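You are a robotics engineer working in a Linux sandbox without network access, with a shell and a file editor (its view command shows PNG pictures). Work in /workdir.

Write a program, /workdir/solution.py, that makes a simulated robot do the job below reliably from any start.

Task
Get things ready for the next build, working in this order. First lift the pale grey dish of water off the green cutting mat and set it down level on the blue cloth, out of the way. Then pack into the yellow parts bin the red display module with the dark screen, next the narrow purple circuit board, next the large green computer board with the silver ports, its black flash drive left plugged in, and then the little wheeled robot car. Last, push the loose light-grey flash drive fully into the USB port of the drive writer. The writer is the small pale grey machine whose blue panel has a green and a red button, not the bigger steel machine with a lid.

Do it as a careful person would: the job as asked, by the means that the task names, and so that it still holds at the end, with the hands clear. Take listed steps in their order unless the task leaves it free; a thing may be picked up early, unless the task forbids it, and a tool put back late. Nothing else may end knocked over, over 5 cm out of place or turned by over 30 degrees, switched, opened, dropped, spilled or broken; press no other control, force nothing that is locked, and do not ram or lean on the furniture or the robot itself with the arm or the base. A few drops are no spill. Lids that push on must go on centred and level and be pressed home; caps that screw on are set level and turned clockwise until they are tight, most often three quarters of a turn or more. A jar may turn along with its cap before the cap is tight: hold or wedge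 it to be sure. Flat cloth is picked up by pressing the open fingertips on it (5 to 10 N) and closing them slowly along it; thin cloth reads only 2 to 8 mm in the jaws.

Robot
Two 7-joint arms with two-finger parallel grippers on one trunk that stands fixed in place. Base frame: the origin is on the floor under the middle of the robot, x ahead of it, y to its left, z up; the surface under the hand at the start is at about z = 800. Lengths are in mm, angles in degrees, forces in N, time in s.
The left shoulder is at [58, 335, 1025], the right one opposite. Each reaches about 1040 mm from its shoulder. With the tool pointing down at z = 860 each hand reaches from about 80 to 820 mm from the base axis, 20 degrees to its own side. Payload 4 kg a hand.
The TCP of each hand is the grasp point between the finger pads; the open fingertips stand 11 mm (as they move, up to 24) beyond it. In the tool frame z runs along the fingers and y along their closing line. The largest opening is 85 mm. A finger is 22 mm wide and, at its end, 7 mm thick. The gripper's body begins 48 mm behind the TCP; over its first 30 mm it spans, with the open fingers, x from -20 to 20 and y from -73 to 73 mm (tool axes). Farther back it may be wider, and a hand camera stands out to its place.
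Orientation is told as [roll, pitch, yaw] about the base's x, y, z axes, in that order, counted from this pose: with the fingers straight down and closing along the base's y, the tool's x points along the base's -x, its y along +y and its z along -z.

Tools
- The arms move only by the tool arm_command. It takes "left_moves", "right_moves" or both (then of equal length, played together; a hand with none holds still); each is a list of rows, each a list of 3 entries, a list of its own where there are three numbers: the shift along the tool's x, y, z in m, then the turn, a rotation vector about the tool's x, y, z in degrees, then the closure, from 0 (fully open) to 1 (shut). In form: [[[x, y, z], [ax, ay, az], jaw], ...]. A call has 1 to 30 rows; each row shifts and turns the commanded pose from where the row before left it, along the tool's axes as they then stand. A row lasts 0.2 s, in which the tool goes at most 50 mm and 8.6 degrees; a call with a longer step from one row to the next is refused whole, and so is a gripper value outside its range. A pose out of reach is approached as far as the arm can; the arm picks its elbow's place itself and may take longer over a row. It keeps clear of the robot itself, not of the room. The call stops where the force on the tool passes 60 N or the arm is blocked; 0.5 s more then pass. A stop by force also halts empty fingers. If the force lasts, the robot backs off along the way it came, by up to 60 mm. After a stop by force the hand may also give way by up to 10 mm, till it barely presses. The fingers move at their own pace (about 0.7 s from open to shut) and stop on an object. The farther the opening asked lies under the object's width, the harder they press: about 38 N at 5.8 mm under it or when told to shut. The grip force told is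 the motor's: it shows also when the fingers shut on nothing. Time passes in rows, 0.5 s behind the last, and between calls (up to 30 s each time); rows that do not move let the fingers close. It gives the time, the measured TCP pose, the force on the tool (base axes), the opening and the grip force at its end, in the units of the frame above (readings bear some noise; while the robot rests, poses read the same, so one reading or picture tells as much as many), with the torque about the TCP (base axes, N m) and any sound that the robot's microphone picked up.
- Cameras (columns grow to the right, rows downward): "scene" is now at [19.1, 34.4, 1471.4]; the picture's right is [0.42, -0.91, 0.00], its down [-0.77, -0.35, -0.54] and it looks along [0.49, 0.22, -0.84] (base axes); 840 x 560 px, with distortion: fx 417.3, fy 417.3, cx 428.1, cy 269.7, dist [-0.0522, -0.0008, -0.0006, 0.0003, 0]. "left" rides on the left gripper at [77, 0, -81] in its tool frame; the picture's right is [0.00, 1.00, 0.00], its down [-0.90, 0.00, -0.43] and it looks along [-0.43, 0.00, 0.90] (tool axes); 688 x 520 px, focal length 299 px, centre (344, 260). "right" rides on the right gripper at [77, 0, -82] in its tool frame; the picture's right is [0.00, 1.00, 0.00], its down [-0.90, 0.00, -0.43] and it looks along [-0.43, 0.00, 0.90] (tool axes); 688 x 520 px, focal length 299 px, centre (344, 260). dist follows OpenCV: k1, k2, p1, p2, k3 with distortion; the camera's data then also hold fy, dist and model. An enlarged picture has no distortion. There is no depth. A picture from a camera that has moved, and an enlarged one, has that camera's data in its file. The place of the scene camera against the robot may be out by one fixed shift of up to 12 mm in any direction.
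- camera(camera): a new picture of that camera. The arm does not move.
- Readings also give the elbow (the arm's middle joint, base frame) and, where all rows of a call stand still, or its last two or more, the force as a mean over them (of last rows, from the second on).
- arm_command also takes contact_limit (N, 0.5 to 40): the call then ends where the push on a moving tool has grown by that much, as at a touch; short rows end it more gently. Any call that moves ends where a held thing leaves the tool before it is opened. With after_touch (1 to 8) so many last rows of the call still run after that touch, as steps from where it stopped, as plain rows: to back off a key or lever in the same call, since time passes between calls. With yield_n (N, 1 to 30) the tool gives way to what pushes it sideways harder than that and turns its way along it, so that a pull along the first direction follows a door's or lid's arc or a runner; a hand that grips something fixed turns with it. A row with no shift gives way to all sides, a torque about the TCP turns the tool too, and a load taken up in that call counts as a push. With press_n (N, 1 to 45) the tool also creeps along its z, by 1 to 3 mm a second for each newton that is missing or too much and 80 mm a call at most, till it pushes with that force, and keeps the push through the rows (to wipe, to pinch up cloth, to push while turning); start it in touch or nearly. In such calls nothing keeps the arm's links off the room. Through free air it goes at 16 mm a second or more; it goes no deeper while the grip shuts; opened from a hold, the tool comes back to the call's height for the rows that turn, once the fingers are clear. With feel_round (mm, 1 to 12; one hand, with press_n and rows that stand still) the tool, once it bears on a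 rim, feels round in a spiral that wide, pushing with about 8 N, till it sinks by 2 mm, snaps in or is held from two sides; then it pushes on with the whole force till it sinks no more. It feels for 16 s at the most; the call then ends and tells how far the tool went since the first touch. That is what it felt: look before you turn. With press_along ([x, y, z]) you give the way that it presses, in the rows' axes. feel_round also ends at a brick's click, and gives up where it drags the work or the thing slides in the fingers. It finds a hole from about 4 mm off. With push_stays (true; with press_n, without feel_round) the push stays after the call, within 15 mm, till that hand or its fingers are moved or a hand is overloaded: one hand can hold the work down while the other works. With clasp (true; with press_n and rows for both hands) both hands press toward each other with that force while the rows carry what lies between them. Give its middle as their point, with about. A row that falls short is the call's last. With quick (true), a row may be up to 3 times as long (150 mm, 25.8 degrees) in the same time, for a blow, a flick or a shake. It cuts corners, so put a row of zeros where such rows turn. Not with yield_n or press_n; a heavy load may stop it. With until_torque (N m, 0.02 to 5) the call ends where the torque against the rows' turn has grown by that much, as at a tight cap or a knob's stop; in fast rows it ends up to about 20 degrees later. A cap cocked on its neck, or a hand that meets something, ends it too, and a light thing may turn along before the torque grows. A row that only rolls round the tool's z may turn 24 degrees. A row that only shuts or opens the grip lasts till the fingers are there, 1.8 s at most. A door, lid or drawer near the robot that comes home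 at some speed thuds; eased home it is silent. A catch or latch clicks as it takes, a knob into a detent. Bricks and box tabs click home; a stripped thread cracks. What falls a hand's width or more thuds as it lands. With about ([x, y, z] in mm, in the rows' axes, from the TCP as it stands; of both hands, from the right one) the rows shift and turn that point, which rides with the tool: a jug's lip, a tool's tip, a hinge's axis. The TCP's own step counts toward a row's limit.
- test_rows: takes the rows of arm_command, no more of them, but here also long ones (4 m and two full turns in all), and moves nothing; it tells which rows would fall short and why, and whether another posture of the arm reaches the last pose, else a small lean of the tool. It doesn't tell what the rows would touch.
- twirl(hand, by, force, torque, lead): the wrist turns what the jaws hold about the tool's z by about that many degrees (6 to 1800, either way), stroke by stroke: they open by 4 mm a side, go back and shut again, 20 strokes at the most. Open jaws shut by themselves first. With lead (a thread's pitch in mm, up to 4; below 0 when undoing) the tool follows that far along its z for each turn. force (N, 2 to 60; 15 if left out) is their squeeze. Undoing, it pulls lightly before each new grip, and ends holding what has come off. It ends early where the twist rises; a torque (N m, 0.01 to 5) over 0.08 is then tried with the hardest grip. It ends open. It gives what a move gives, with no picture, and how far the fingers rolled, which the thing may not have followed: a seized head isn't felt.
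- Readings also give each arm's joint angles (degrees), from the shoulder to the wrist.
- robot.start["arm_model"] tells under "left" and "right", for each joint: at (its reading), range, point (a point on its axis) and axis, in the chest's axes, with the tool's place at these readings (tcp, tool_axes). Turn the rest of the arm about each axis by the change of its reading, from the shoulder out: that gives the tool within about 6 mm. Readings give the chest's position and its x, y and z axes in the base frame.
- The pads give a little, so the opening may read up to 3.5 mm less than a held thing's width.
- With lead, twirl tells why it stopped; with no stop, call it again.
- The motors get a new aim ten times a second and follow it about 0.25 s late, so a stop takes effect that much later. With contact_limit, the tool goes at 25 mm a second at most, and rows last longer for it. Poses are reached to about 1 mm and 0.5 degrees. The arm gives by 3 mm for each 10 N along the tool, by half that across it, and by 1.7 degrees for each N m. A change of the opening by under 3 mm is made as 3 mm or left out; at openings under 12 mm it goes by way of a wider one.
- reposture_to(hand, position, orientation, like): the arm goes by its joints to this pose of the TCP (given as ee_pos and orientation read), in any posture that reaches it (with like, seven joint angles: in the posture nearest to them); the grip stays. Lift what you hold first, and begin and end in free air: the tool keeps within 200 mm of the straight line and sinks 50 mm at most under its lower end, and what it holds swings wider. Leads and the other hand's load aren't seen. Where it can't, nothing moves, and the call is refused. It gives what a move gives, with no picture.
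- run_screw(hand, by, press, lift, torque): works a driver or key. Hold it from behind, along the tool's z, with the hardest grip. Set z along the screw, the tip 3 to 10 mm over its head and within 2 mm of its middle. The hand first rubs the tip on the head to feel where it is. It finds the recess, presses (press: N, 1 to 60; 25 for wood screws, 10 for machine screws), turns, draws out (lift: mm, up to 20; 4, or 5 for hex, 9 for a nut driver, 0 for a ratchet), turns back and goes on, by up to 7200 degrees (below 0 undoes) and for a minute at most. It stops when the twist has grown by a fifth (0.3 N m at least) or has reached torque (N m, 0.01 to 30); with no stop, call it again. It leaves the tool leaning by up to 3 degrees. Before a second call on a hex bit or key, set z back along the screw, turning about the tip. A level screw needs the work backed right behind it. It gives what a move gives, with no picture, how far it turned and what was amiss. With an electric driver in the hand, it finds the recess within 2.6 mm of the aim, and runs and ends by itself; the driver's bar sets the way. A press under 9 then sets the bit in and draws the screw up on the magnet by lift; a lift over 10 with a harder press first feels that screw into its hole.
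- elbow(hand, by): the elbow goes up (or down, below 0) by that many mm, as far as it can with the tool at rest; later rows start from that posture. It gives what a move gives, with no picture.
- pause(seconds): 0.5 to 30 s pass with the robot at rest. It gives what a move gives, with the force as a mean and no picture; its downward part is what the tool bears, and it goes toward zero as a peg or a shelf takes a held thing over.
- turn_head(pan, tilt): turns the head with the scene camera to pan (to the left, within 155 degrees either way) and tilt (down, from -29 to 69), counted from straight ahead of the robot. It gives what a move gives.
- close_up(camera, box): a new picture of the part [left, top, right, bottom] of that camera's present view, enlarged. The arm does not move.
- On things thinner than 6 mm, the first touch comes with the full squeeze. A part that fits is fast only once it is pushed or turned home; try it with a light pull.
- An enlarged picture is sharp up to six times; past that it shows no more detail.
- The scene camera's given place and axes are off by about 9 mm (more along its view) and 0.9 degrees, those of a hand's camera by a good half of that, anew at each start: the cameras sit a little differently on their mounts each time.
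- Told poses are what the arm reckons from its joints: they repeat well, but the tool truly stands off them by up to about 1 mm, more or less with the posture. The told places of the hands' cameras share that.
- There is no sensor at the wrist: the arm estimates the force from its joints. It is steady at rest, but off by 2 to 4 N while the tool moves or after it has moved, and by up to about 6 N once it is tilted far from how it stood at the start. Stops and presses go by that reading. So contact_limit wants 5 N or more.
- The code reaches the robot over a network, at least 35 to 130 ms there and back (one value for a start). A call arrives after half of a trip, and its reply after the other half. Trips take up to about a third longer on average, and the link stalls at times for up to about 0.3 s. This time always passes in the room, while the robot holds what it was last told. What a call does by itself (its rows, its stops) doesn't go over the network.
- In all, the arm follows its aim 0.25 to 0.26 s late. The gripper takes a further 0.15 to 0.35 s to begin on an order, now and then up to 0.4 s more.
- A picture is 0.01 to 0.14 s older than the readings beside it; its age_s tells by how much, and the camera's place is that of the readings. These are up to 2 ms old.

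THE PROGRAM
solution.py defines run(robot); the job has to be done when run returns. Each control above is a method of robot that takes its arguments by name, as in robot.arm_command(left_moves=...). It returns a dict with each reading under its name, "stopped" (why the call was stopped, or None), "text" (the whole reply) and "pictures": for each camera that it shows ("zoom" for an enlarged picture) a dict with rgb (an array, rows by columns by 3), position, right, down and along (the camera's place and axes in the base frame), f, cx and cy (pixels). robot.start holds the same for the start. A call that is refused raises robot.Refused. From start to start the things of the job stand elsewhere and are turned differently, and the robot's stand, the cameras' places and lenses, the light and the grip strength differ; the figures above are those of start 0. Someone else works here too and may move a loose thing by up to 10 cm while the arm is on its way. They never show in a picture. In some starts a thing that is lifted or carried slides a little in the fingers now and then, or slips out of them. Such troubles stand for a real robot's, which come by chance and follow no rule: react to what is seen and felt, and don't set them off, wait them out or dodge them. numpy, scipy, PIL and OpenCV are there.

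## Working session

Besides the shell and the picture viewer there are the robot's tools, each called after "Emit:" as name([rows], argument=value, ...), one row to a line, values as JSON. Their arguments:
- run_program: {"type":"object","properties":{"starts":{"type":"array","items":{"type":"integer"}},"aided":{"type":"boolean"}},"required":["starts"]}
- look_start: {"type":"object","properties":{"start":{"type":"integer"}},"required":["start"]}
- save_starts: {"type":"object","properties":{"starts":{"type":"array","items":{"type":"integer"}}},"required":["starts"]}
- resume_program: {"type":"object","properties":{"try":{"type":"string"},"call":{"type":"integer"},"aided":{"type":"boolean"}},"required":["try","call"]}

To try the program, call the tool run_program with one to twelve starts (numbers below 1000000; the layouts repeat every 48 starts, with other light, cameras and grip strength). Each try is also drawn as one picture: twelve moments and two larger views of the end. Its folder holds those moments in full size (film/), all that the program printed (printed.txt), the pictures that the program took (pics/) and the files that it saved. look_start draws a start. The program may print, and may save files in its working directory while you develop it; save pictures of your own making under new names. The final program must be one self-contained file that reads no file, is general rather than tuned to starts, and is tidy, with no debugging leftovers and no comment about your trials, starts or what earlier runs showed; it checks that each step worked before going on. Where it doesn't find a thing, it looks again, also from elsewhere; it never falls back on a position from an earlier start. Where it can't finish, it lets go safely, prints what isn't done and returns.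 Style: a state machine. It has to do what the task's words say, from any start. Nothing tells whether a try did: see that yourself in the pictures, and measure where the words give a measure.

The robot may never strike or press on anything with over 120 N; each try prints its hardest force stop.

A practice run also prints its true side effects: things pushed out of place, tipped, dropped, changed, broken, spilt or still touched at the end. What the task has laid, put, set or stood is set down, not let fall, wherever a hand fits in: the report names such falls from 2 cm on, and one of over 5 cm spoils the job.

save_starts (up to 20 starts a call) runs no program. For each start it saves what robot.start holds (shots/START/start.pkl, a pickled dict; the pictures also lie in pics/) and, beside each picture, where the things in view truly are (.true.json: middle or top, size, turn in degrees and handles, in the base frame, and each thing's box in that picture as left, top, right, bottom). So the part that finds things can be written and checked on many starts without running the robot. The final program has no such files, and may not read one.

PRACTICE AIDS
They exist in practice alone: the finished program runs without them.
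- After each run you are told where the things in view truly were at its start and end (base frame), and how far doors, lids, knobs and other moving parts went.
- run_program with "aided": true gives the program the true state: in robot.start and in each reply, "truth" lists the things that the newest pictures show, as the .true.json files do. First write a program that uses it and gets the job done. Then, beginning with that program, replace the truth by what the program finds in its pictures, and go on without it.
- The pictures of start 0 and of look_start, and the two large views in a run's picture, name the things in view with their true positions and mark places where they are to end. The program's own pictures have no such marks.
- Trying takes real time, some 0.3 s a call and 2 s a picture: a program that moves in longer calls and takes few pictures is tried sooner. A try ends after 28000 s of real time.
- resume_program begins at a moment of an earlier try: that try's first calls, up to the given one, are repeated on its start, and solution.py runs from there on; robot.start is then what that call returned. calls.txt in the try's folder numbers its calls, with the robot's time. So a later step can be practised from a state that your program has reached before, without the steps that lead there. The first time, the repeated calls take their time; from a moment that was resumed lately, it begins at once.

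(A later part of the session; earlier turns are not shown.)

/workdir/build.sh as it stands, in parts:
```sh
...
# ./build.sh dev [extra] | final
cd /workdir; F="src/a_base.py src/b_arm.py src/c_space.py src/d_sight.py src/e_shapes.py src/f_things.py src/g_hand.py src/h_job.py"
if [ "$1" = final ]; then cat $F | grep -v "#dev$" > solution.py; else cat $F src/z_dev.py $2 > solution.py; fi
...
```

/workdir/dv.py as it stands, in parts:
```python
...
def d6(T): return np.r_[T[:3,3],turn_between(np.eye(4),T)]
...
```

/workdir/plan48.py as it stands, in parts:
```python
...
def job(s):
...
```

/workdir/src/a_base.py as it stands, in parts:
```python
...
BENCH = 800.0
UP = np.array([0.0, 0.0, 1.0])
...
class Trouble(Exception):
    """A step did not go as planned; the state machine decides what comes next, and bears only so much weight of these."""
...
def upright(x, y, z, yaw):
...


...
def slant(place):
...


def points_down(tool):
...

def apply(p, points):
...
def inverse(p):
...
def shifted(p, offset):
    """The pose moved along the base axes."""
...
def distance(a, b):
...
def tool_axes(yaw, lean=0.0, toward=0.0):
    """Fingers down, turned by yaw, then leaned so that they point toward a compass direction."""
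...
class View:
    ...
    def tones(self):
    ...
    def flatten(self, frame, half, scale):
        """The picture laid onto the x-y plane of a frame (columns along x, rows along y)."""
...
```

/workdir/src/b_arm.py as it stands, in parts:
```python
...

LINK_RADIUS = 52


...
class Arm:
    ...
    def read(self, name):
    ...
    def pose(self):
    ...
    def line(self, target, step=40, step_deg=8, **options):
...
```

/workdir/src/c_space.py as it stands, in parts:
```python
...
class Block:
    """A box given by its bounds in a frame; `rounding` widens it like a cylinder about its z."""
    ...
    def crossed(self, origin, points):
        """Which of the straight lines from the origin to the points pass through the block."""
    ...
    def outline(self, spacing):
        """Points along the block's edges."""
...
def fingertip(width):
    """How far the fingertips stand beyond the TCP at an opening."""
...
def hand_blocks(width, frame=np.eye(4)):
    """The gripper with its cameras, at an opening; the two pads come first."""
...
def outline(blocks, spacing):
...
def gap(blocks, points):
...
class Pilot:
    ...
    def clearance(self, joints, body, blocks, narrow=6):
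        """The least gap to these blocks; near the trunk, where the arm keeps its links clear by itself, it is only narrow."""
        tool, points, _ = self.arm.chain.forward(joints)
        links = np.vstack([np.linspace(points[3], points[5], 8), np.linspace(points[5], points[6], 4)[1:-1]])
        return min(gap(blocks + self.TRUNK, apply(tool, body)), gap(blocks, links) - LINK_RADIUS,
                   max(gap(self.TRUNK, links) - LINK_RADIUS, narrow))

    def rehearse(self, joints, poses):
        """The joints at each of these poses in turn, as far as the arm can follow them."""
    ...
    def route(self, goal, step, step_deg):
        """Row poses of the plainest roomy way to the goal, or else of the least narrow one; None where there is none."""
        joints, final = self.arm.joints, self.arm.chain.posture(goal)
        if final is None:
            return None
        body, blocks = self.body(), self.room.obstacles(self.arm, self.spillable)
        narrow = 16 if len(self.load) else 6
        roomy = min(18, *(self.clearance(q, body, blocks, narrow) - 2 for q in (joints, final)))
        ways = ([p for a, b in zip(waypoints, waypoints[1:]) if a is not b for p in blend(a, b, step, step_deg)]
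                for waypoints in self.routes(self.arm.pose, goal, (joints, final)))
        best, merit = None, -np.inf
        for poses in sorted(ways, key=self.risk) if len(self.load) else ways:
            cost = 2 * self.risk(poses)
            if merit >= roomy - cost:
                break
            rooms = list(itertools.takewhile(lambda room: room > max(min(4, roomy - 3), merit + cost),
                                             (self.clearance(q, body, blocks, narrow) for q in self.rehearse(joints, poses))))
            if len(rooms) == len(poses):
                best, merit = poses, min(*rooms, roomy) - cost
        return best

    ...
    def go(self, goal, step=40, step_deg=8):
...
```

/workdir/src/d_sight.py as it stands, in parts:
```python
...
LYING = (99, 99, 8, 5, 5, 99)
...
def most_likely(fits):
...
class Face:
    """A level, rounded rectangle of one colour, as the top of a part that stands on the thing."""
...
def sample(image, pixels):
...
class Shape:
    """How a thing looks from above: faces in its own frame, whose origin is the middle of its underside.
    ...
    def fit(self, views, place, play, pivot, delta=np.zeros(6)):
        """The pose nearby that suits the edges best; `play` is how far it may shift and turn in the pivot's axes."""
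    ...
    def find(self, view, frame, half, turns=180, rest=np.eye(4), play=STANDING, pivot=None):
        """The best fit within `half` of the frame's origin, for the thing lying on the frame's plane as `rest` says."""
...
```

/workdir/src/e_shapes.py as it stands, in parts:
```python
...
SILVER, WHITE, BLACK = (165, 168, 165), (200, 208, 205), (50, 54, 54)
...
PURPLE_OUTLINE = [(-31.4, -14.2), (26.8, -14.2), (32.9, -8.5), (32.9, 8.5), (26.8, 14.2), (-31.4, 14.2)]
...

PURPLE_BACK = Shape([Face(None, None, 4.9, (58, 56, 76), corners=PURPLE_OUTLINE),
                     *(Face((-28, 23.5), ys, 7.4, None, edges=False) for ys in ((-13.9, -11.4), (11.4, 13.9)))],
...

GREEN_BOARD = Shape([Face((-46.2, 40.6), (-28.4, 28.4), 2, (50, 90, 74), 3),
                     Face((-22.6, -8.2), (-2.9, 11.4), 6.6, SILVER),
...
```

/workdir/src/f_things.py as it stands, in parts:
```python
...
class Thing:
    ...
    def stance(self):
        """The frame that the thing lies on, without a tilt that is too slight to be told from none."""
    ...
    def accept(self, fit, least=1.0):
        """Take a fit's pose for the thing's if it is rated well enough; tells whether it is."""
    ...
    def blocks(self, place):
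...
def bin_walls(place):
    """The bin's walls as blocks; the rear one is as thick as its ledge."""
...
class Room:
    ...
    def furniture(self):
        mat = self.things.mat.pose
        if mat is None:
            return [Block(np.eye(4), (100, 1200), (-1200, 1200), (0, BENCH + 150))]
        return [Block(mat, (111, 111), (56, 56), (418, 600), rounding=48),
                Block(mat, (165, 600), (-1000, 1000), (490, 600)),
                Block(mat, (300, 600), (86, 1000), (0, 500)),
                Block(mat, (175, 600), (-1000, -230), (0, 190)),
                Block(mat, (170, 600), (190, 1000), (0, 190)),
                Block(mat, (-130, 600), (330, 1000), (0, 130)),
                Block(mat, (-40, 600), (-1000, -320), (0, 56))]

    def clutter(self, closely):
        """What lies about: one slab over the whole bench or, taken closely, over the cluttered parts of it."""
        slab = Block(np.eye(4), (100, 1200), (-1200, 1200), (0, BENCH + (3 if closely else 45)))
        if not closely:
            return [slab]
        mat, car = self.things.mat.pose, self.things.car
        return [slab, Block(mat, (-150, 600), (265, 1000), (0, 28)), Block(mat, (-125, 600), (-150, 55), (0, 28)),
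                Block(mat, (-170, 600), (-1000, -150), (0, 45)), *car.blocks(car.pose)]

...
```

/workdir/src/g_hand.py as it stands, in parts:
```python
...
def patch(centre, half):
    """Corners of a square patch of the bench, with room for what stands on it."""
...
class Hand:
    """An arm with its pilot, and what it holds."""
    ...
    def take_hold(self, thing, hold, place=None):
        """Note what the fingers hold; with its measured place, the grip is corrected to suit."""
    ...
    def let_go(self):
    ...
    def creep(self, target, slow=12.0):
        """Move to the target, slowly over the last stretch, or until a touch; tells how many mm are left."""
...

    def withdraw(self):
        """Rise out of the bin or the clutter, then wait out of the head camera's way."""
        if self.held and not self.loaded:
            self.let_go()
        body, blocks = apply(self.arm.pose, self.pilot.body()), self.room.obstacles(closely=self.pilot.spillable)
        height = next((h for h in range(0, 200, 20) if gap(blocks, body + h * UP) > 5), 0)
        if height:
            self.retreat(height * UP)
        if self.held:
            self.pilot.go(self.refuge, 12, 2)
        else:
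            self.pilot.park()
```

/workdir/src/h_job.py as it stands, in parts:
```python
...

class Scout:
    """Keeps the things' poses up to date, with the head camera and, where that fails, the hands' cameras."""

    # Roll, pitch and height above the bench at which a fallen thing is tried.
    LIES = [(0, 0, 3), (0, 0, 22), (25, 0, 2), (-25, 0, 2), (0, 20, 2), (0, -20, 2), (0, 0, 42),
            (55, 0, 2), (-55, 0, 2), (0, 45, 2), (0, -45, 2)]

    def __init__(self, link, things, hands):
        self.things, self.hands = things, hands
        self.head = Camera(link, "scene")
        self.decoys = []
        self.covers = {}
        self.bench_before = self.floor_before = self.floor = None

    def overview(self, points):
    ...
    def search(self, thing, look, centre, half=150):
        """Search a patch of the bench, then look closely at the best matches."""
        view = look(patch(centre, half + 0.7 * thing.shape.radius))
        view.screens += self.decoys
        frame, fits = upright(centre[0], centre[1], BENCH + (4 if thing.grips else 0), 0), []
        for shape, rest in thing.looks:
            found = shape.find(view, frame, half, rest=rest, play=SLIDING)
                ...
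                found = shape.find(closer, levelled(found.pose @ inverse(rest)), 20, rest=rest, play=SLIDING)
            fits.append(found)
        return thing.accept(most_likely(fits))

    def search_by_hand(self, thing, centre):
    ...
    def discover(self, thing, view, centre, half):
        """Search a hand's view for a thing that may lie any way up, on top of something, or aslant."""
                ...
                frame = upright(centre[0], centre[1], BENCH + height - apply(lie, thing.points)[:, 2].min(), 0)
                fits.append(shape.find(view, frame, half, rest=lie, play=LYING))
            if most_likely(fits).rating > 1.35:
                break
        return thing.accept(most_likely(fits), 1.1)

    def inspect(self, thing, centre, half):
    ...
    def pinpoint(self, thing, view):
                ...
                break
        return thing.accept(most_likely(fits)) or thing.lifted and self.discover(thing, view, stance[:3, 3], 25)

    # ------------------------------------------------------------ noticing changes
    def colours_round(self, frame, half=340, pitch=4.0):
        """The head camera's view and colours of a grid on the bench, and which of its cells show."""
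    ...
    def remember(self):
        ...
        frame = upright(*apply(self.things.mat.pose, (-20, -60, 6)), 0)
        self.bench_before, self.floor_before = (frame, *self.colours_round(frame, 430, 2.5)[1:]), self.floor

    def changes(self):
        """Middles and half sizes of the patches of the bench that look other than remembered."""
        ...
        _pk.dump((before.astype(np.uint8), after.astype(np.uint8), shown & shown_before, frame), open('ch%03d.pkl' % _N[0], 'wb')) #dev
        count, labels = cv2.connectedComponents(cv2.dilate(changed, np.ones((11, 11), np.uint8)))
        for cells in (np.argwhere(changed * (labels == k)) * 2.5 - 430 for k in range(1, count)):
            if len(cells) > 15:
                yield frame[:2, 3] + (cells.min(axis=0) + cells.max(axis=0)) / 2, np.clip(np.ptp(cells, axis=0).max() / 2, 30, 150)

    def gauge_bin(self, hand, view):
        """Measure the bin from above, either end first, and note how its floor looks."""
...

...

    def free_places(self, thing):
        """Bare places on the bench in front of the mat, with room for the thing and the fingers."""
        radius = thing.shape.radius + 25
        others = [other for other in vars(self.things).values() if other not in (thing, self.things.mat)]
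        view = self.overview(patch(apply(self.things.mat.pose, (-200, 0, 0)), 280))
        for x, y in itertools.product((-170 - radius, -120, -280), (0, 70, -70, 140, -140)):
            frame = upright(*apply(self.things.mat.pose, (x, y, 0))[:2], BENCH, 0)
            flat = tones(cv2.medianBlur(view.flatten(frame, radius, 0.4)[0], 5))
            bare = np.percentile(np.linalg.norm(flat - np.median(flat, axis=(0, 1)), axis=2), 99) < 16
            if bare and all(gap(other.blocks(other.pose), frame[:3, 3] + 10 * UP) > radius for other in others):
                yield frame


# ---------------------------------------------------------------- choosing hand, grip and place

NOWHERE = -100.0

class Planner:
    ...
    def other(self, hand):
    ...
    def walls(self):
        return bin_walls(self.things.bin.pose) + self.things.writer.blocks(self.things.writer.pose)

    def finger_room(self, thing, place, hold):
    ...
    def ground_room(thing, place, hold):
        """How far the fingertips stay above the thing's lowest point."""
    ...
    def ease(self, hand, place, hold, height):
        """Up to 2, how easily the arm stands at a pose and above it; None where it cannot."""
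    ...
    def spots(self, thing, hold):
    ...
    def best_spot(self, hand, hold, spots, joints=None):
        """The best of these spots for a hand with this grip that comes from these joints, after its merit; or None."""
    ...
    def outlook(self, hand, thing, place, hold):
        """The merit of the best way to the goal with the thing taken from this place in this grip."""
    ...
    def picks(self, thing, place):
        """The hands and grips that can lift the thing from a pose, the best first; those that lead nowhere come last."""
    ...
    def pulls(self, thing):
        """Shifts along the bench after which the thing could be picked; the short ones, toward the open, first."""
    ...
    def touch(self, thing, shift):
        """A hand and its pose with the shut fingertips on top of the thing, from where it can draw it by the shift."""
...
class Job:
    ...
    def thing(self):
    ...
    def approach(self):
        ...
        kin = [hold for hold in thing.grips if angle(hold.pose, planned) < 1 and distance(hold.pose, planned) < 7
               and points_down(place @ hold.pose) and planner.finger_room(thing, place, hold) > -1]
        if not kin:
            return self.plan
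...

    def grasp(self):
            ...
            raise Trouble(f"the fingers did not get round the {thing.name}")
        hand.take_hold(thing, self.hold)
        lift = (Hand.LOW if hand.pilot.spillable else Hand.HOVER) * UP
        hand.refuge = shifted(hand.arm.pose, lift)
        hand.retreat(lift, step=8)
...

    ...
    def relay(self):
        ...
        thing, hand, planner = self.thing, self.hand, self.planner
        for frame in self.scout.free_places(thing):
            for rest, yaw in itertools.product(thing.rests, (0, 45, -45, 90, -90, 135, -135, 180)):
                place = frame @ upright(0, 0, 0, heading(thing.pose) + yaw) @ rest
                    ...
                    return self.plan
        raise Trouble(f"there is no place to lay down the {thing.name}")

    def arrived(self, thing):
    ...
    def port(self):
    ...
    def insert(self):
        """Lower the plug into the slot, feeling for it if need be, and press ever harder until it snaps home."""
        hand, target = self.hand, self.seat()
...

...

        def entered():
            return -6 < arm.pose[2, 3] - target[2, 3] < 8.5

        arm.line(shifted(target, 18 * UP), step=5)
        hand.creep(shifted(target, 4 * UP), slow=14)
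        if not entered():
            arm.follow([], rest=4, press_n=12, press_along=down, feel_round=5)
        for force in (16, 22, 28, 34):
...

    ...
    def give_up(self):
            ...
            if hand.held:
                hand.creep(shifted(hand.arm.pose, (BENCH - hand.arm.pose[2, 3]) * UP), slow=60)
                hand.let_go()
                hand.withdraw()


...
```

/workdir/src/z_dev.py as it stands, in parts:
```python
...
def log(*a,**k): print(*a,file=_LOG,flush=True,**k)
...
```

```bash
cd /workdir; cp -r src src_023; python - <<'E'
import re
def sub(f,a,b,n=1):
    s=open(f).read(); assert s.count(a)>=1,(f,a); assert n!=1 or s.count(a)==1,(f,a,s.count(a)); open(f,'w').write(s.replace(a,b))
C,S,T,H,J='src/c_space.py','src/e_shapes.py','src/f_things.py','src/g_hand.py','src/h_job.py'
# --- links and lamp
sub('src/b_arm.py',"LINK_RADIUS = 52\n","LINK_RADIUS, ELBOW_RADIUS = 52, 90\n")
sub(C,"""        return min(gap(blocks + self.TRUNK, apply(tool, body)), gap(blocks, links) - LINK_RADIUS,
                   max(gap(self.TRUNK, links) - LINK_RADIUS, narrow))""",
"""        return min(gap(blocks + self.TRUNK, apply(tool, body)), gap(blocks, links) - LINK_RADIUS,
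                   gap(blocks, np.linspace(points[3], points[1], 5)[:3]) - ELBOW_RADIUS,
                   max(gap(self.TRUNK, links) - LINK_RADIUS, narrow))""")
sub(C,"""        roomy = min(18, *(self.clearance(q, body, blocks, narrow) - 2 for q in (joints, final)))
""","""        roomy = min(18, *(self.clearance(q, body, blocks, narrow) - 2 for q in (joints, final)))
        furniture = self.room.furniture()
        strict = min(0, self.clearance(joints, body, furniture) - 2)

        def room_at(posture):
            room = self.clearance(posture, body, blocks, narrow)
            return room if room > strict or self.clearance(posture, body, furniture) > strict else -np.inf

""")
sub(C,"""                                             (self.clearance(q, body, blocks, narrow) for q in self.rehearse(joints, poses))))""",
"""                                             map(room_at, self.rehearse(joints, poses))))""")
sub(T,"Block(mat, (111, 111), (56, 56), (418, 600), rounding=48)","Block(mat, (111, 111), (56, 56), (412, 600), rounding=56)")
sub(T,'''    def clutter(self, closely):''','''    def bystanders(self):
        """The taller things that are not part of the job, and that a finger must not come down on."""
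        mat = self.things.mat.pose
        return [Block(mat, (-149, -21), (-339, -261), (0, 40)), Block(mat, (-47, -5), (-139, -123), (0, 30))]

    def clutter(self, closely):''')
sub(J,"""        return bin_walls(self.things.bin.pose) + self.things.writer.blocks(self.things.writer.pose)
""","""        return bin_walls(self.things.bin.pose) + self.things.writer.blocks(self.things.writer.pose) + self.room.bystanders()
""")
sub(J,"""               and points_down(place @ hold.pose) and planner.finger_room(thing, place, hold) > -1]""",
"""               and points_down(place @ hold.pose) and planner.finger_room(thing, place, hold) > -1
               and planner.ease(hand, place, hold, Hand.HOVER) is not None]""")
# --- purple back
s=open(S).read(); a=s.index('PURPLE_BACK ='); b=s.index('GREEN_BOARD =')
open(S,'w').write(s[:a]+'''PURPLE_BACK = Shape([Face((-32.7, -25), (1.2, 9.6), 2.5, SILVER),
                     Face(None, None, 4.9, (58, 56, 76), corners=PURPLE_OUTLINE),
                     *(Face((-27.5, 23.5), ys, 7.4, (60, 59, 60), edges=False) for ys in ((-13.9, -11.4), (11.4, 13.9)))],
                    grain=0.8, slope=-0.047, lines=[
    *([(-27.5, y, 4.9), (23.5, y, 4.9)] for y in (-11.4, 11.4)),
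    *([(x, y, 9.5), (x, y, 13)] for x in np.linspace(-26.2, 22.25, 20) for y in (-12.7, 12.7))])

'''+s[b:])
# --- vetting of fits
sub(J,"""        self.bench_before = self.floor_before = self.floor = None
""","""        self.bench_before = self.floor_before = self.floor = self.unchanged = None
        self.haunts = []
""")
sub(J,"""            fits.append(found)
        return thing.accept(most_likely(fits))
""","""            fits.append(self.vetted(thing, found))
        return thing.accept(most_likely(fits))
""")
sub(J,"""                fits.append(shape.find(view, frame, half, rest=lie, play=LYING))
            if most_likely(fits).rating > 1.35:
                break
        return thing.accept(most_likely(fits), 1.1)
""","""                found = self.vetted(thing, shape.find(view, frame, half, rest=lie, play=LYING))
                fits.append((found.rating - slant(found.pose @ inverse(rest)) / 200, found))
            merit, best = max(fits, key=lambda pair: pair[0])
            if merit > 1.35:
                break
        return thing.accept(grounded(best, view), 1.05)
""")
sub(J,"""        return thing.accept(most_likely(fits)) or thing.lifted and self.discover(thing, view, stance[:3, 3], 25)
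""","""        return thing.accept(grounded(most_likely(fits), view)) or thing.lifted and self.discover(thing, view, stance[:3, 3], 25)
""")
sub(J,'''class Scout:
''','''def grounded(fit, view):
    """A fit that lies sunk in the bench, brought up along the line of sight."""
    sunk, sight = BENCH - apply(fit.pose, fit.shape.points)[:, 2].min(), view.pose[:3, 3] - fit.pose[:3, 3]
    return fit._replace(pose=shifted(fit.pose, max(sunk, 0) * sight / sight[2]))


class Scout:
''')
sub(J,"""        self.bench_before, self.floor_before = (frame, *self.colours_round(frame, 430, 2.5)[1:]), self.floor
""","""        self.bench_before, self.floor_before = (frame, *self.colours_round(frame, 430, 2.5)[1:]), self.floor
        self.unchanged, self.haunts = None, []
""")
sub(J,"""        count, labels = cv2.connectedComponents(cv2.dilate(changed, np.ones((11, 11), np.uint8)))
""","""        count, labels = cv2.connectedComponents(cv2.dilate(changed, np.ones((11, 11), np.uint8)))
        self.unchanged = ((labels == 0) & shown & shown_before).astype(np.float32)
""")
sub(J,'''    def gauge_bin(self, hand, view):''','''    def vetted(self, thing, fit):
        """What was lifted in this errand cannot lie where the head camera sees no change, unless it was taken from there."""
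        if self.unchanged is None or not any(lifted is thing for lifted, _ in self.haunts):
            return fit
        frame, eye, points = self.bench_before[0], self.head.whole.told[:3, 3], apply(fit.pose, fit.shape.spots)
        cells = (points + (frame[2, 3] - points[:, 2:]) * (eye - points) / (eye[2] - points[:, 2:]) - frame[:3, 3] + 430) / 2.5
        screens = [block for other in (self.things.bin, self.things.writer) for block in other.blocks(other.pose)]
        hidden = np.any([block.crossed(eye, points) for block in screens], axis=0)
        same = sample(self.unchanged, cells[:, 1::-1])[:, 0] * ~hidden
        if fit.rating > 0.9: log('      same %.2f' % same.mean()) #dev
        if same.mean() > 0.85 and all(distance(fit.pose, place) > 15 for _, place in self.haunts):
            return fit._replace(rating=0.0)
        return fit

    def gauge_bin(self, hand, view):''')
sub(J,"""        hand.take_hold(thing, self.hold)
        lift =""","""        hand.take_hold(thing, self.hold)
        self.scout.haunts.append((thing, thing.pose))
        lift =""")
# --- relay
s=open(J).read(); a=s.index('    def free_places'); b=s.index('# ---------------------------------------------------------------- choosing')
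open(J,'w').write(s[:a]+'''    def free_places(self, thing):
        """Places on the bench in front of the mat with room for the thing and the fingers, the bare ones first."""
        radius, places = thing.shape.radius + 25, []
        others = [other for other in vars(self.things).values() if other not in (thing, self.things.mat)]
        view = self.overview(patch(apply(self.things.mat.pose, (-200, 0, 0)), 280))
        for x, y in itertools.product((-170 - radius, -120, -280), (0, 70, -70, 140, -140)):
            frame = upright(*apply(self.things.mat.pose, (x, y, 0))[:2], BENCH, 0)
            flat = tones(cv2.medianBlur(view.flatten(frame, radius, 0.4)[0], 5))
            clutter = np.mean(np.linalg.norm(flat - np.median(flat, axis=(0, 1)), axis=2) > 16)
            if all(gap(other.blocks(other.pose), frame[:3, 3] + 10 * UP) > radius for other in others):
                places.append((max(clutter, 0.01), frame))
        log('   places', [(round(c, 2), f[:2, 3].round().tolist()) for c, f in places]) #dev
        return [frame for _, frame in sorted(places, key=lambda place: place[0])[:3]]


'''+s[b:])
sub(J,"""        for frame in self.scout.free_places(thing):
            for rest""","""        frames = self.scout.free_places(thing)
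        for frame in frames:
            for rest""")
sub(J,"""        raise Trouble(f"there is no place to lay down the {thing.name}")
""","""        if not frames or hand.pilot.spillable:
            raise Trouble(f"there is no place to lay down the {thing.name}")
        hand.pilot.go(pose(frames[0][:3, 3] + 130 * UP, tool_axes(180)), 30, 6)
        hand.put_down()
        raise Trouble(f"the {thing.name} had to be laid down as it hung")
""")
sub(J,"""                hand.creep(shifted(hand.arm.pose, (BENCH - hand.arm.pose[2, 3]) * UP), slow=60)
                hand.let_go()
""","""                hand.put_down()
""")
sub(H,'''    def withdraw(self):''','''    def put_down(self):
        """Lower the load straight down to a touch, and let go of it."""
        self.creep(shifted(self.arm.pose, (BENCH - self.arm.pose[2, 3]) * UP), slow=60)
        self.let_go()

    def withdraw(self):''')
# --- insertion
sub(J,'''        """Lower the plug into the slot, feeling for it if need be, and press ever harder until it snaps home."""''',
'''        """Lower the plug into the slot, trying round it and then feeling for it, and press ever harder until it snaps home."""''')
sub(J,"target[2, 3] < 8.5","target[2, 3] < 7")
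sub(J,"""        arm.line(shifted(target, 18 * UP), step=5)
        hand.creep(shifted(target, 4 * UP), slow=14)
        if not entered():
""","""        for x, y in ((0, 0), (0, 1), (0, -1), (1.2, 0), (-1.2, 0), (0, 0)):
            aim = shifted(target, self.port[:3, :3] @ (x, y, 0))
            arm.line(shifted(aim, 17 * UP), step=4)
            hand.creep(shifted(aim, 4 * UP), slow=13)
            if entered():
                break
        else:
""")
E
grep -n "def slant" -A4 src/a_base.py; grep -n "BENCH" src/a_base.py | head -3; ./build.sh dev; (timeout 280 python plan48.py $(seq 0 2 47) > /tmp/p0.txt & timeout 280 python plan48.py $(seq 1 2 47) > /tmp/p1.txt; wait); cat /tmp/p0.txt /tmp/p1.txt | sort -n | sed 's/  */ /g; s/ room [0-9.]*//; s/ seat//' | cut -c1-150
```

```text
61:def slant(place):
62-    return np.degrees(np.arccos(np.clip(place[2, 2], -1, 1)))
63-
64-
65-def points_down(tool):
13:BENCH = 800.0
2259 solution.py
 0 | l 42 0 17.0 | l 32 22 11.4 | l 10 22 16.2 | l 34 14 12.7 | l 22 12 14.1 | r 13 -30 11.5 >l x-15 l65 w17 7.0 10s
 1 | l 42 0 17.0 | l 32 22 11.4 | l 10 22 17.0 | l 34 14 12.6 | l 12 12 14.1 | r-11 -30 10.0 >l x 13 l90 w17 >r x-15 l65 w 7 7.0 12s
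 2 | l 42 0 17.0 | l 32 22 11.1 | l-10 22 16.6 | r-13 14 12.9 | l 12 6 14.2 | r 13 -30 11.5 >l x-18 l51 w 7 7.0 9s
 3 | l 42 0 16.5 | l 32 22 11.2 | r-10 22 17.0 | r-13 14 12.9 | l 22 6 14.0 | r 13 -30 11.4 >l x-18 l51 w 7 7.0 12s
 4 | l 42 0 17.0 | l 32 22 11.3 | l 10 22 16.9 | l 34 14 12.8 | l 12 6 14.2 | r 13 -30 11.5 >l x-15 l65 w17 7.0 11s
 5 | r-42 0 17.0 | l 32 22 10.8 | r-10 22 16.9 | r-13 14 12.9 | l 22 6 14.2 | r 13 -20 11.5 >l x-15 l65 w17 7.0 11s
 6 | l 42 0 17.0 | l 32 22 11.4 | r 10 22 16.6 | l 34 14 12.6 | l 12 12 13.6 | r 13 -20 11.5 >l x-15 l65 w 7 7.0 11s
 7 | l 42 0 17.0 | l 32 22 10.9 | l 10 22 16.4 | r-13 14 12.9 | l 12 6 14.2 | r 13 -20 11.5 >l x-15 l65 w 7 7.0 10s
 8 | l 42 0 17.0 | l 32 22 11.3 | r-10 22 16.7 | l 34 14 12.8 | l 12 12 13.7 | r 13 -30 11.5 >l x-18 l51 w 7 7.0 9s
 9 | l 42 0 17.0 | l 32 22 10.6 | l-10 22 16.9 | r-13 14 12.9 | l 12 12 14.2 | r 13 -30 11.5 >l x-15 l65 w17 7.0 10s
10 | l 42 0 17.0 | l 32 22 7.0 | r-10 22 16.8 | l 34 14 10.6 | l 12 6 13.7 | r 13 -30 11.0 >l x-18 l51 w 7 6.5 11s
11 | l 42 0 17.0 | l 32 22 10.9 | r-10 22 16.9 | l 34 14 12.7 | l 12 12 14.0 | r 13 -30 11.5 >l x-15 l65 w17 7.0 9s
12 | l-42 0 17.0 | l 32 22 11.4 | l 10 22 16.9 | l 34 14 12.8 | l 12 12 14.0 | r 13 -30 11.5 >l x-18 l51 w 7 7.0 9s
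13 | l-42 0 17.0 | l 32 22 11.4 | l 10 22 16.9 | r 34 14 12.7 | l 12 12 14.3 | r 13 30 11.5 >l x-15 l65 w17 7.0 8s
14 | l 42 0 17.0 | l 32 22 11.3 | l 10 22 16.7 | r-13 14 12.9 | l 12 12 14.1 | r-11 -20 9.9 >l x 13 l90 w17 >r x-15 l45 w 7 7.0 12s
15 | l 42 0 17.0 | l 32 22 11.4 | l 10 22 17.0 | r-13 14 12.8 | l 12 12 13.7 | r 13 -30 11.5 >l x-15 l65 w17 7.0 10s
16 | l 42 0 17.0 | l 32 22 11.3 | l-10 22 16.8 | r-13 14 12.9 | l 12 6 14.3 | r 13 -30 11.5 >l x-15 l65 w17 7.0 11s
17 | l 42 0 16.3 | r 32 22 10.1 | l-10 22 17.0 | l 34 14 11.0 | l 12 6 14.3 | r 13 -30 11.5 >l x-15 l65 w17 7.0 11s
18 | l 42 0 17.0 | l 32 22 11.0 | l 10 22 16.4 | l 34 14 12.7 | l 12 6 14.0 | r-11 -30 7.0 >l x 13 l90 w17 >r x-18 l51 w 7 4.1 10s
19 | l 42 0 17.0 | l 32 22 11.4 | l 10 22 16.8 | r-13 14 12.8 | l 12 6 14.2 | r 13 -30 10.6 >l x-15 l45 w17 6.1 10s
20 | l-42 0 16.0 | l 32 22 11.4 | l-10 22 15.6 | l 34 14 12.7 | l 22 6 13.9 | r 13 -20 10.8 >l x-15 l65 w 7 7.0 10s
21 | l 42 0 17.0 | l 30 22 10.2 | r-10 22 16.9 | l 34 14 13.3 | l 12 6 14.2 | r 13 -30 11.5 >l x-15 l65 w17 7.0 10s
22 | l 42 0 17.0 | l 32 22 11.4 | l 10 22 16.7 | r-13 14 12.9 | l 12 6 14.2 | r 13 -30 11.5 >l x-15 l65 w17 7.0 11s
23 | r-42 0 17.0 | l 32 22 11.2 | l-10 22 16.7 | r-13 14 12.9 | l 12 6 14.2 | r 13 -30 11.4 >l x-18 l51 w 7 6.9 11s
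24 | l 42 0 16.3 | r 32 22 9.7 | l-10 22 17.0 | l 34 14 10.9 | l 12 6 14.3 | r 13 -30 11.5 >l x-15 l65 w17 7.0 11s
25 | l-42 0 17.0 | l 32 22 11.4 | l 10 22 16.2 | l 34 14 12.7 | l 12 6 14.2 | r 13 30 11.5 >l x-18 l51 w 7 7.0 8s
26 | l 42 0 16.3 | r 32 22 9.9 | l-10 22 17.0 | l 34 14 11.9 | l 12 6 14.3 | r 13 -30 11.4 >l x-18 l51 w 7 7.0 11s
27 | l 42 0 16.3 | r 32 22 9.7 | l-10 22 17.0 | l 34 14 10.9 | l 12 6 14.3 | r 13 -30 11.5 >l x-15 l65 w17 7.0 11s
28 | l 42 0 17.0 | l 30 22 10.8 | l 10 22 16.7 | l 34 14 13.3 | l 12 6 14.2 | r-11 -30 9.8 >l x 13 l90 w17 >r x-15 l72 w 7 6.8 11s
29 | l 42 0 17.0 | l 32 22 10.2 | r-10 22 16.8 | l 34 14 11.7 | l 12 6 10.8 | r-11 -30 10.0 >l x 13 l90 w17 >r x-15 l65 w 7 7.0 10s
30 | l 42 0 17.0 | l 32 22 11.4 | l 10 22 16.1 | l 34 14 12.6 | l 12 12 14.2 | r 13 -30 11.5 >l x-15 l65 w17 7.0 9s
31 | r-42 0 17.0 | l 32 22 11.3 | l 10 22 16.7 | l 34 14 12.8 | l 12 6 14.2 | r 13 -30 11.5 >l x-18 l51 w 7 7.0 11s
32 | l 42 0 17.0 | l 32 22 11.4 | l 10 22 16.9 | r-13 14 12.8 | l 12 12 13.6 | r 13 -20 11.0 >l x-15 l65 w 7 6.5 9s
33 | l 42 0 17.0 | l 30 22 10.3 | r-10 22 16.9 | l 34 14 13.3 | l 12 6 14.3 | r 13 -30 11.5 >l x-15 l65 w17 7.0 10s
34 | l-42 0 17.0 | l 32 22 9.0 | r-10 22 16.8 | l 34 14 11.6 | l 12 12 13.2 | r-11 -20 8.7 >l x 13 l90 w17 >r x-15 l45 w17 5.7 10s
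35 | l 42 0 17.0 | l 32 22 11.4 | r-10 22 16.6 | r 34 14 12.7 | l 12 12 14.2 | r-11 -30 7.9 >l x 13 l90 w17 >r x-18 l51 w17 4.9 10s
36 | l 42 0 17.0 | l 32 22 10.3 | l 10 22 17.0 | r 34 14 12.6 | l 12 12 14.2 | r 13 -20 11.5 >l x-15 l65 w 7 7.0 12s
37 | l 42 0 17.0 | l 32 22 11.4 | l 10 22 16.8 | r-13 14 12.8 | l 12 6 14.3 | r-11 -30 9.9 >l x 13 l90 w17 >r x-15 l45 w 7 7.0 12s
38 | l 42 0 17.0 | l 32 22 11.1 | r-10 22 17.0 | r-13 14 12.9 | l 12 6 14.1 | r 13 -30 10.9 >l x-18 l51 w 7 6.4 11s
39 | l 42 0 17.0 | l 30 22 10.4 | r-10 22 16.9 | l 34 14 13.3 | l 22 12 14.2 | r-11 -20 9.9 >l x 13 l90 w17 >r x-15 l45 w 7 7.0 12s
40 | r-42 0 17.0 | l 32 22 10.1 | l 10 22 16.9 | l 34 14 12.6 | l 12 6 14.3 | r 13 -30 11.5 >l x-18 l51 w 7 7.0 11s
41 | l 42 0 17.0 | l 30 22 10.9 | l 10 22 17.0 | l 34 14 13.2 | l 12 12 14.3 | r 13 -30 11.5 >l x-15 l65 w17 7.0 10s
42 | l-42 0 17.0 | l 32 22 11.4 | l 10 22 16.1 | l 34 14 12.6 | l 22 6 11.6 | r 13 30 11.5 >l x-18 l51 w 7 7.0 9s
43 | l 42 0 16.3 | l 32 22 11.4 | l 10 22 17.0 | l 34 14 12.6 | l 12 12 14.3 | r 13 -30 11.5 >l x-18 l51 w 7 7.0 11s
44 | l 42 0 17.0 | l 32 22 11.1 | r-10 22 16.9 | r-13 14 12.8 | l 12 12 13.1 | r 13 -30 11.5 >l x-15 l65 w17 7.0 9s
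45 | l 42 0 16.6 | l 32 22 10.6 | l-10 22 16.9 | r-13 14 13.0 | l 12 12 14.2 | r 13 -30 11.5 >l x-18 l51 w 7 7.0 13s
46 | l 42 0 16.6 | l 32 22 11.4 | l 10 22 17.0 | l 34 14 12.7 | l 22 6 14.3 | r 13 -30 11.5 >l x-15 l65 w17 7.0 11s
47 | l-42 0 16.9 | l 32 22 11.2 | l 10 22 16.3 | r-13 14 12.9 | l 22 12 14.2 | r 13 -30 11.5 >l x-15 l65 w17 7.0 10s
```

```bash
cd /workdir; python - <<'E'
exec(open('/workdir/plan48.py').read().split("if __name__")[0])
for s in (2,15):
    j=job(s); P=j.planner; del j.errands[:3]; th=j.thing
    for sc,h,g in P.picks(th,th.pose)[:7]:
        pl=th.pose; b=P.best_spot(h,g,P.spots(th,g))
        bl=hand_blocks(g.opening,pl@g.pose)
        print(s,h.arm.side,'x%.0f'%apply(g.pose,(0,0,fingertip(g.width)))[0],'sc %.1f room %.1f by %.1f ground %.1f out %.1f'%(sc,P.finger_room(th,pl,g),gap(j.room.bystanders(),outline(bl,15)),P.ground_room(th,pl,g),P.outlook(h,th,pl,g)),b and round(b[1].room,1))
E
for d in runs/023_start*; do awk '/== grasp green/{f=1;n++} f&&/ arm .* 4  P/{ if(n==1 && ++k<=2) printf "%s w%s | ", $4, $(NF-1); } /== (dispatch|recover)/{f=0} END{print FILENAME}' $d/log.txt; done
```

```text
2 right x-13 sc 12.9 room 27.9 by 27.9 ground 0.5 out 6.9 5.7
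2 left x34 sc 12.7 room 1.9 by 1.9 ground 4.0 out 7.0 5.8
2 right x34 sc 12.7 room 1.9 by 1.9 ground 4.0 out 7.0 5.8
2 right x-13 sc 9.7 room 22.2 by 22.2 ground 0.5 out 3.7 1.8
2 left x34 sc -92.9 room 2.6 by 2.6 ground 4.0 out -100.0 None
2 right x34 sc -92.9 room 2.6 by 2.6 ground 4.0 out -100.0 None
2 left x-13 sc -94.0 room 39.1 by 39.1 ground 0.5 out -100.0 None
15 right x-13 sc 12.8 room 27.9 by 27.9 ground 0.5 out 6.8 5.7
15 left x34 sc 12.7 room 1.9 by 1.9 ground 4.0 out 7.0 5.8
15 right x34 sc 12.7 room 1.9 by 1.9 ground 4.0 out 6.9 5.8
15 right x-13 sc 7.9 room 22.2 by 22.2 ground 0.5 out 3.5 1.8
15 left x34 sc -92.9 room 2.6 by 2.6 ground 4.0 out -100.0 None
15 right x34 sc -92.9 room 2.6 by 2.6 ground 4.0 out -100.0 None
15 left x-13 sc -94.0 room 39.1 by 39.1 ground 0.5 out -100.0 None
l w50.8 | runs/023_start11/log.txt
l w50.8 | runs/023_start18/log.txt
l w50.8 | runs/023_start19/log.txt
l w50.8 | runs/023_start34/log.txt
r w50.8 | runs/023_start35/log.txt
r w50.8 | runs/023_start47/log.txt
l w56.0 | l w62.5 | runs/023_start5/log.txt
r w50.8 | runs/023_start57/log.txt
runs/023_start6/log.txt
l w50.8 | runs/023_start62/log.txt
r w50.8 | runs/023_start9/log.txt
r w50.8 | runs/023_start95/log.txt
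```

```bash
cd /workdir; python - <<'E'
def sub(f,a,b):
    s=open(f).read(); assert s.count(a)==1,(f,a,s.count(a)); open(f,'w').write(s.replace(a,b))
sub('src/f_things.py',"Block(mat, (-47, -5), (-139, -123), (0, 30))]","Block(mat @ upright(-26, -131, 0, 11), (-21, 21), (-9, 7), (0, 30))]")
E
python - <<'E'
exec(open('/workdir/plan48.py').read().split("if __name__")[0])
for s in (2,):
    j=job(s); P=j.planner; del j.errands[:3]; th=j.thing
    for sc,h,g in P.picks(th,th.pose)[:4]:
        pl=th.pose
        print(s,h.arm.side,'x%.0f'%apply(g.pose,(0,0,fingertip(g.width)))[0],'sc %.1f room %.1f'%(sc,P.finger_room(th,pl,g)))
# drive poses seen after drops
for s,d in ((34,(667.5,-264.5,801,-74.5)),(35,(734.8,29.6,803,-138)),(35,(732,32,803,-129)),(6,(580.8,-165.3,804,50))):
    j=job(s); P=j.planner; del j.errands[:5]; th=j.thing; th.pose=upright(*d); th.lifted=True
    o=P.picks(th,th.pose); print(s,j.things.mat.pose[:2,3],d6(j.things.writer.pose),[(round(sc,1),h.arm.side[0],apply(g.pose,(0,0,fingertip(g.width)))[0].round(),round(P.finger_room(th,th.pose,g),1)) for sc,h,g in o[:5]])
    if not o:
        for sh in itertools.islice(P.pulls(th),3): t=P.touch(th,sh); print('  pull',sh,t and (t[0].arm.side,d6(t[1])))
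E
```

```text
2 left x34 sc 17.0 room 5.4
2 right x34 sc 17.0 room 5.4
2 right x-13 sc 12.9 room 29.1
2 right x-13 sc 9.7 room 23.2
34 [674.   0.] [926. -97. 800.   0.   0.  84.] []
  pull [ 0. 30.  0.] ('right', array([ 678.09, -263.16,  833.76, -179.01,    0.  ,  -18.82]))
  pull [15.   25.98  0.  ] ('right', array([ 678.09, -263.16,  833.76, -179.01,    0.  ,  -18.82]))
  pull [25.98 15.    0.  ] ('right', array([ 678.09, -263.16,  833.76, -179.01,    0.  ,  -18.82]))
35 [674.  50.] [912.  12. 800.   0.   0.  97.] []
  pull [-55.   0.   0.] ('left', array([ 740.57,   29.6 ,  835.76, -179.01,    0.  ,  -18.82]))
  pull [-47.63  27.5    0.  ] ('left', array([ 740.57,   29.6 ,  835.76, -179.01,    0.  ,  -18.82]))
  pull [-47.63 -27.5    0.  ] ('left', array([ 740.57,   29.6 ,  835.76, -179.01,    0.  ,  -18.82]))
35 [674.  50.] [912.  12. 800.   0.   0.  97.] []
  pull [-55.   0.   0.] ('left', array([ 737.77,   32.  ,  835.76, -179.01,    0.  ,  -18.82]))
  pull [-47.63  27.5    0.  ] ('left', array([ 737.77,   32.  ,  835.76, -179.01,    0.  ,  -18.82]))
  pull [-47.63 -27.5    0.  ] ('left', array([ 737.77,   32.  ,  835.76, -179.01,    0.  ,  -18.82]))
6 [624.   0.] [853. -94. 800.   0.   0.  -8.] [(np.float64(10.0), 'r', np.float64(-11.0), np.float64(15.4)), (np.float64(10.0), 'r', np.float64(-11.0), np.float64(15.8)), (np.float64(10.0), 'r', np.float64(-11.0), np.float64(16.4)), (np.float64(10.0), 'r', np.float64(-11.0), np.float64(16.4)), (np.float64(10.0), 'r', np.float64(-11.0), np.float64(15.4))]
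```

```bash
cd /workdir; R=1 W=150 ./lg 023_start35 '== drag flash' 40 | grep -v "find#.*r 0\.\|find#.*r 1\.0" | head -24; grep -n "find#.*DRIVE.* r 1\.[2-9]" runs/023_start35/log.txt | sed -n 4,12p | cut -c1-80
```

```text
== drag flash drive call 422
423 t1053 l 4 P 270 541 1090 O -0 0 179 F 1 0 -2 w 85 
424 t1057 l 19 P 688 48 1045 O 0 34 155 F 2 1 -2 w 85 
 find#184 DRIVE r 1.45 750 19 806 40 -112 -102 | rel 0 -5 3 5 -142 6.4
426 t1064 l 19 P 271 542 1087 O 0 0 179 F 1 0 -2 w 85 
427 t1069 l 4 P 271 542 1087 O 0 0 179 F 0 0 -2 w 0 
428 t1074 l 21 P 748 22 913 O 0 25 -179 F 1 2 -2 w 0 
429 t1076 l 7 P 748 22 870 O -0 25 179 F 1 0 -1 w 0 
430 t1079 l 20 CL P 748 22 846 O -0 25 -179 F 1 1 0 w 0 TOUCH 13
431 t1083 l 16 {'press_n': 8, } P 697 22 828 O 0 26 -179 F 6 2 8 w 0 
432 t1085 l 9 P 693 22 889 O 0 25 -179 F 1 1 -1 w 0 
!! TROUBLE the flash drive had to be drawn into the open
== recover flash drive call 432
433 t1090 l 20 P 271 541 1090 O 0 -0 180 F 1 -0 -2 w 0 
 find#185 WRITER r 1.65 907 11 800 -0 -0 96 | rel -0 0 0 -0 -0 96.9
 find#186 WRITER r 1.61 907 11 800 -0 -0 96 | rel -0 -0 0 -0 0 -0.0
== seek flash drive call 435
 changes [([666.0, -9.0], 110), ([569.0, 36.0], 50), ([745.0, -229.0], 30)] hint [750. 19.]
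 find#187 DRIVE r 1.17 734 29 804 0 -0 -138 | rel 68 39 0 0 -0 -138.4
 find#188 DRIVE r 1.11 734 29 804 0 -0 -138 | rel 0 -0 0 0 0 0.3
 SEEK -> flash drive DRIVE 734 29 804 0 -0 -138.1
 TRUTH flash drive writer {'centre': [912.0, 12.0, 839.0], 'yaw': 97.0, 'tilt': 0, 'foot_top_z': [800.0, 878.0]}
 TRUTH flash drive0 {'centre': [738.0, 30.0, 806.0], 'yaw': -49.0, 'tilt': 90, 'foot_top_z': [803.0, 810.0]}
 TRUTH flash drive1 {'centre': [446.0, -113.0, 810.0], 'yaw': -86.0, 'tilt': 85, 'foot_top_z': [804.0, 816.0]}
548:   find#182 DRIVE call 421 r 1.52 750.1 19.0 808.2 39.1 -111.7 -101.7 | rel 
560:   find#184 DRIVE call 425 r 1.45 750.4 19.3 806.2 40.6 -112.0 -102.4 | rel 
588:   find#191 DRIVE call 442 r 1.49 737.5 31.2 803.7 1.3 -1.3 -138.6 | rel 2.7
617:   find#199 DRIVE call 459 r 1.45 734.7 34.2 805.1 1.1 -0.6 -129.8 | rel 2.3
650:   find#218 DRIVE call 483 r 1.20 681.9 25.1 802.5 81.5 -56.8 -53.5 | rel 22
654:   find#222 DRIVE call 483 r 1.22 567.5 -82.8 821.1 68.5 104.0 67.2 | rel -9
710:   find#268 DRIVE call 487 r 1.52 583.8 -116.0 843.6 22.9 101.8 46.7 | rel -
714:   find#270 DRIVE call 489 r 1.22 583.5 -112.5 870.0 15.6 98.1 43.0 | rel -1
718:   find#272 DRIVE call 491 r 1.24 577.8 -103.2 872.6 12.5 96.0 41.0 | rel 4.
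```

```bash
cd /workdir; for r in 023_start34 023_start35 023_start6 023_start62 022_start0 022_start1 022_start3 022_start4; do awk -v r=$r '/== drag flash/{f=1} f&&/find#.*DRIVE.* r 1\.[2-9]/&&!a{last=$7" "$8" "$9} f&&/contact_limit/{c=$9" "$10" "$11" O "$13" "$14" "$15} f&&/press_n/{s=$0; sub(/.* P /,"",s); sub(/ w .*/,"",s); print r,"drive",last,"| touch",c,"| end",s; f=0; g=1} g&&/SEEK/{print "     ->",$6,$7,$8; g=0}' runs/$r/log.txt 2>/dev/null; done
```

```text
023_start34 drive 669.1 -266.9 809.7 | touch 674.5 -265.8 832.5 O -0.4 11.6 -180.0 | end 660.7 -239.9 832.0 O -0.3 12.2 180.0 F -1.5 -1.0 6.5
     -> 667.5 -265.3 803.0
023_start34 drive 667.3 -266.5 809.6 | touch 673.4 -265.2 832.3 O 0.0 11.8 180.0 | end 660.8 -242.2 832.7 O 0.3 12.6 179.8 F -0.9 -2.0 7.5
     -> 666.1 -264.7 803.0
023_start35 drive 750.4 19.3 806.2 | touch 748.5 22.2 846.0 O -0.2 25.0 -179.8 | end 697.6 22.4 828.9 O 0.1 26.0 -179.6 F 6.0 2.7 8.1
     -> 734.8 29.6 804.0
023_start35 drive 737.5 31.2 803.7 | touch 742.6 31.0 834.9 O 0.3 12.0 -180.0 | end 693.8 31.8 828.3 O 0.6 12.9 -179.7 F 5.8 1.0 7.0
     -> 732.3 32.5 804.0
023_start35 drive 734.7 34.2 805.1 | touch 741.3 34.2 834.9 O 0.4 11.9 179.7 | end 691.0 35.2 828.2 O 0.6 12.8 179.9 F 7.5 1.8 6.1
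     -> 567.5 -82.8 821.1
023_start6 drive 581.0 -165.7 806.2 | touch 587.1 -165.4 837.0 O 0.1 12.0 179.9 | end 572.8 -141.1 828.5 O -0.2 12.3 -179.8 F -2.2 -3.0 9.2
     -> 580.0 -164.4 804.0
023_start62 drive 677.8 -263.3 806.4 | touch 683.6 -267.8 842.0 O -0.2 11.8 179.8 | end 668.3 -241.9 827.9 O -0.2 11.8 179.8 F -0.8 0.6 1.9
     -> 672.3 -257.0 804.0
```

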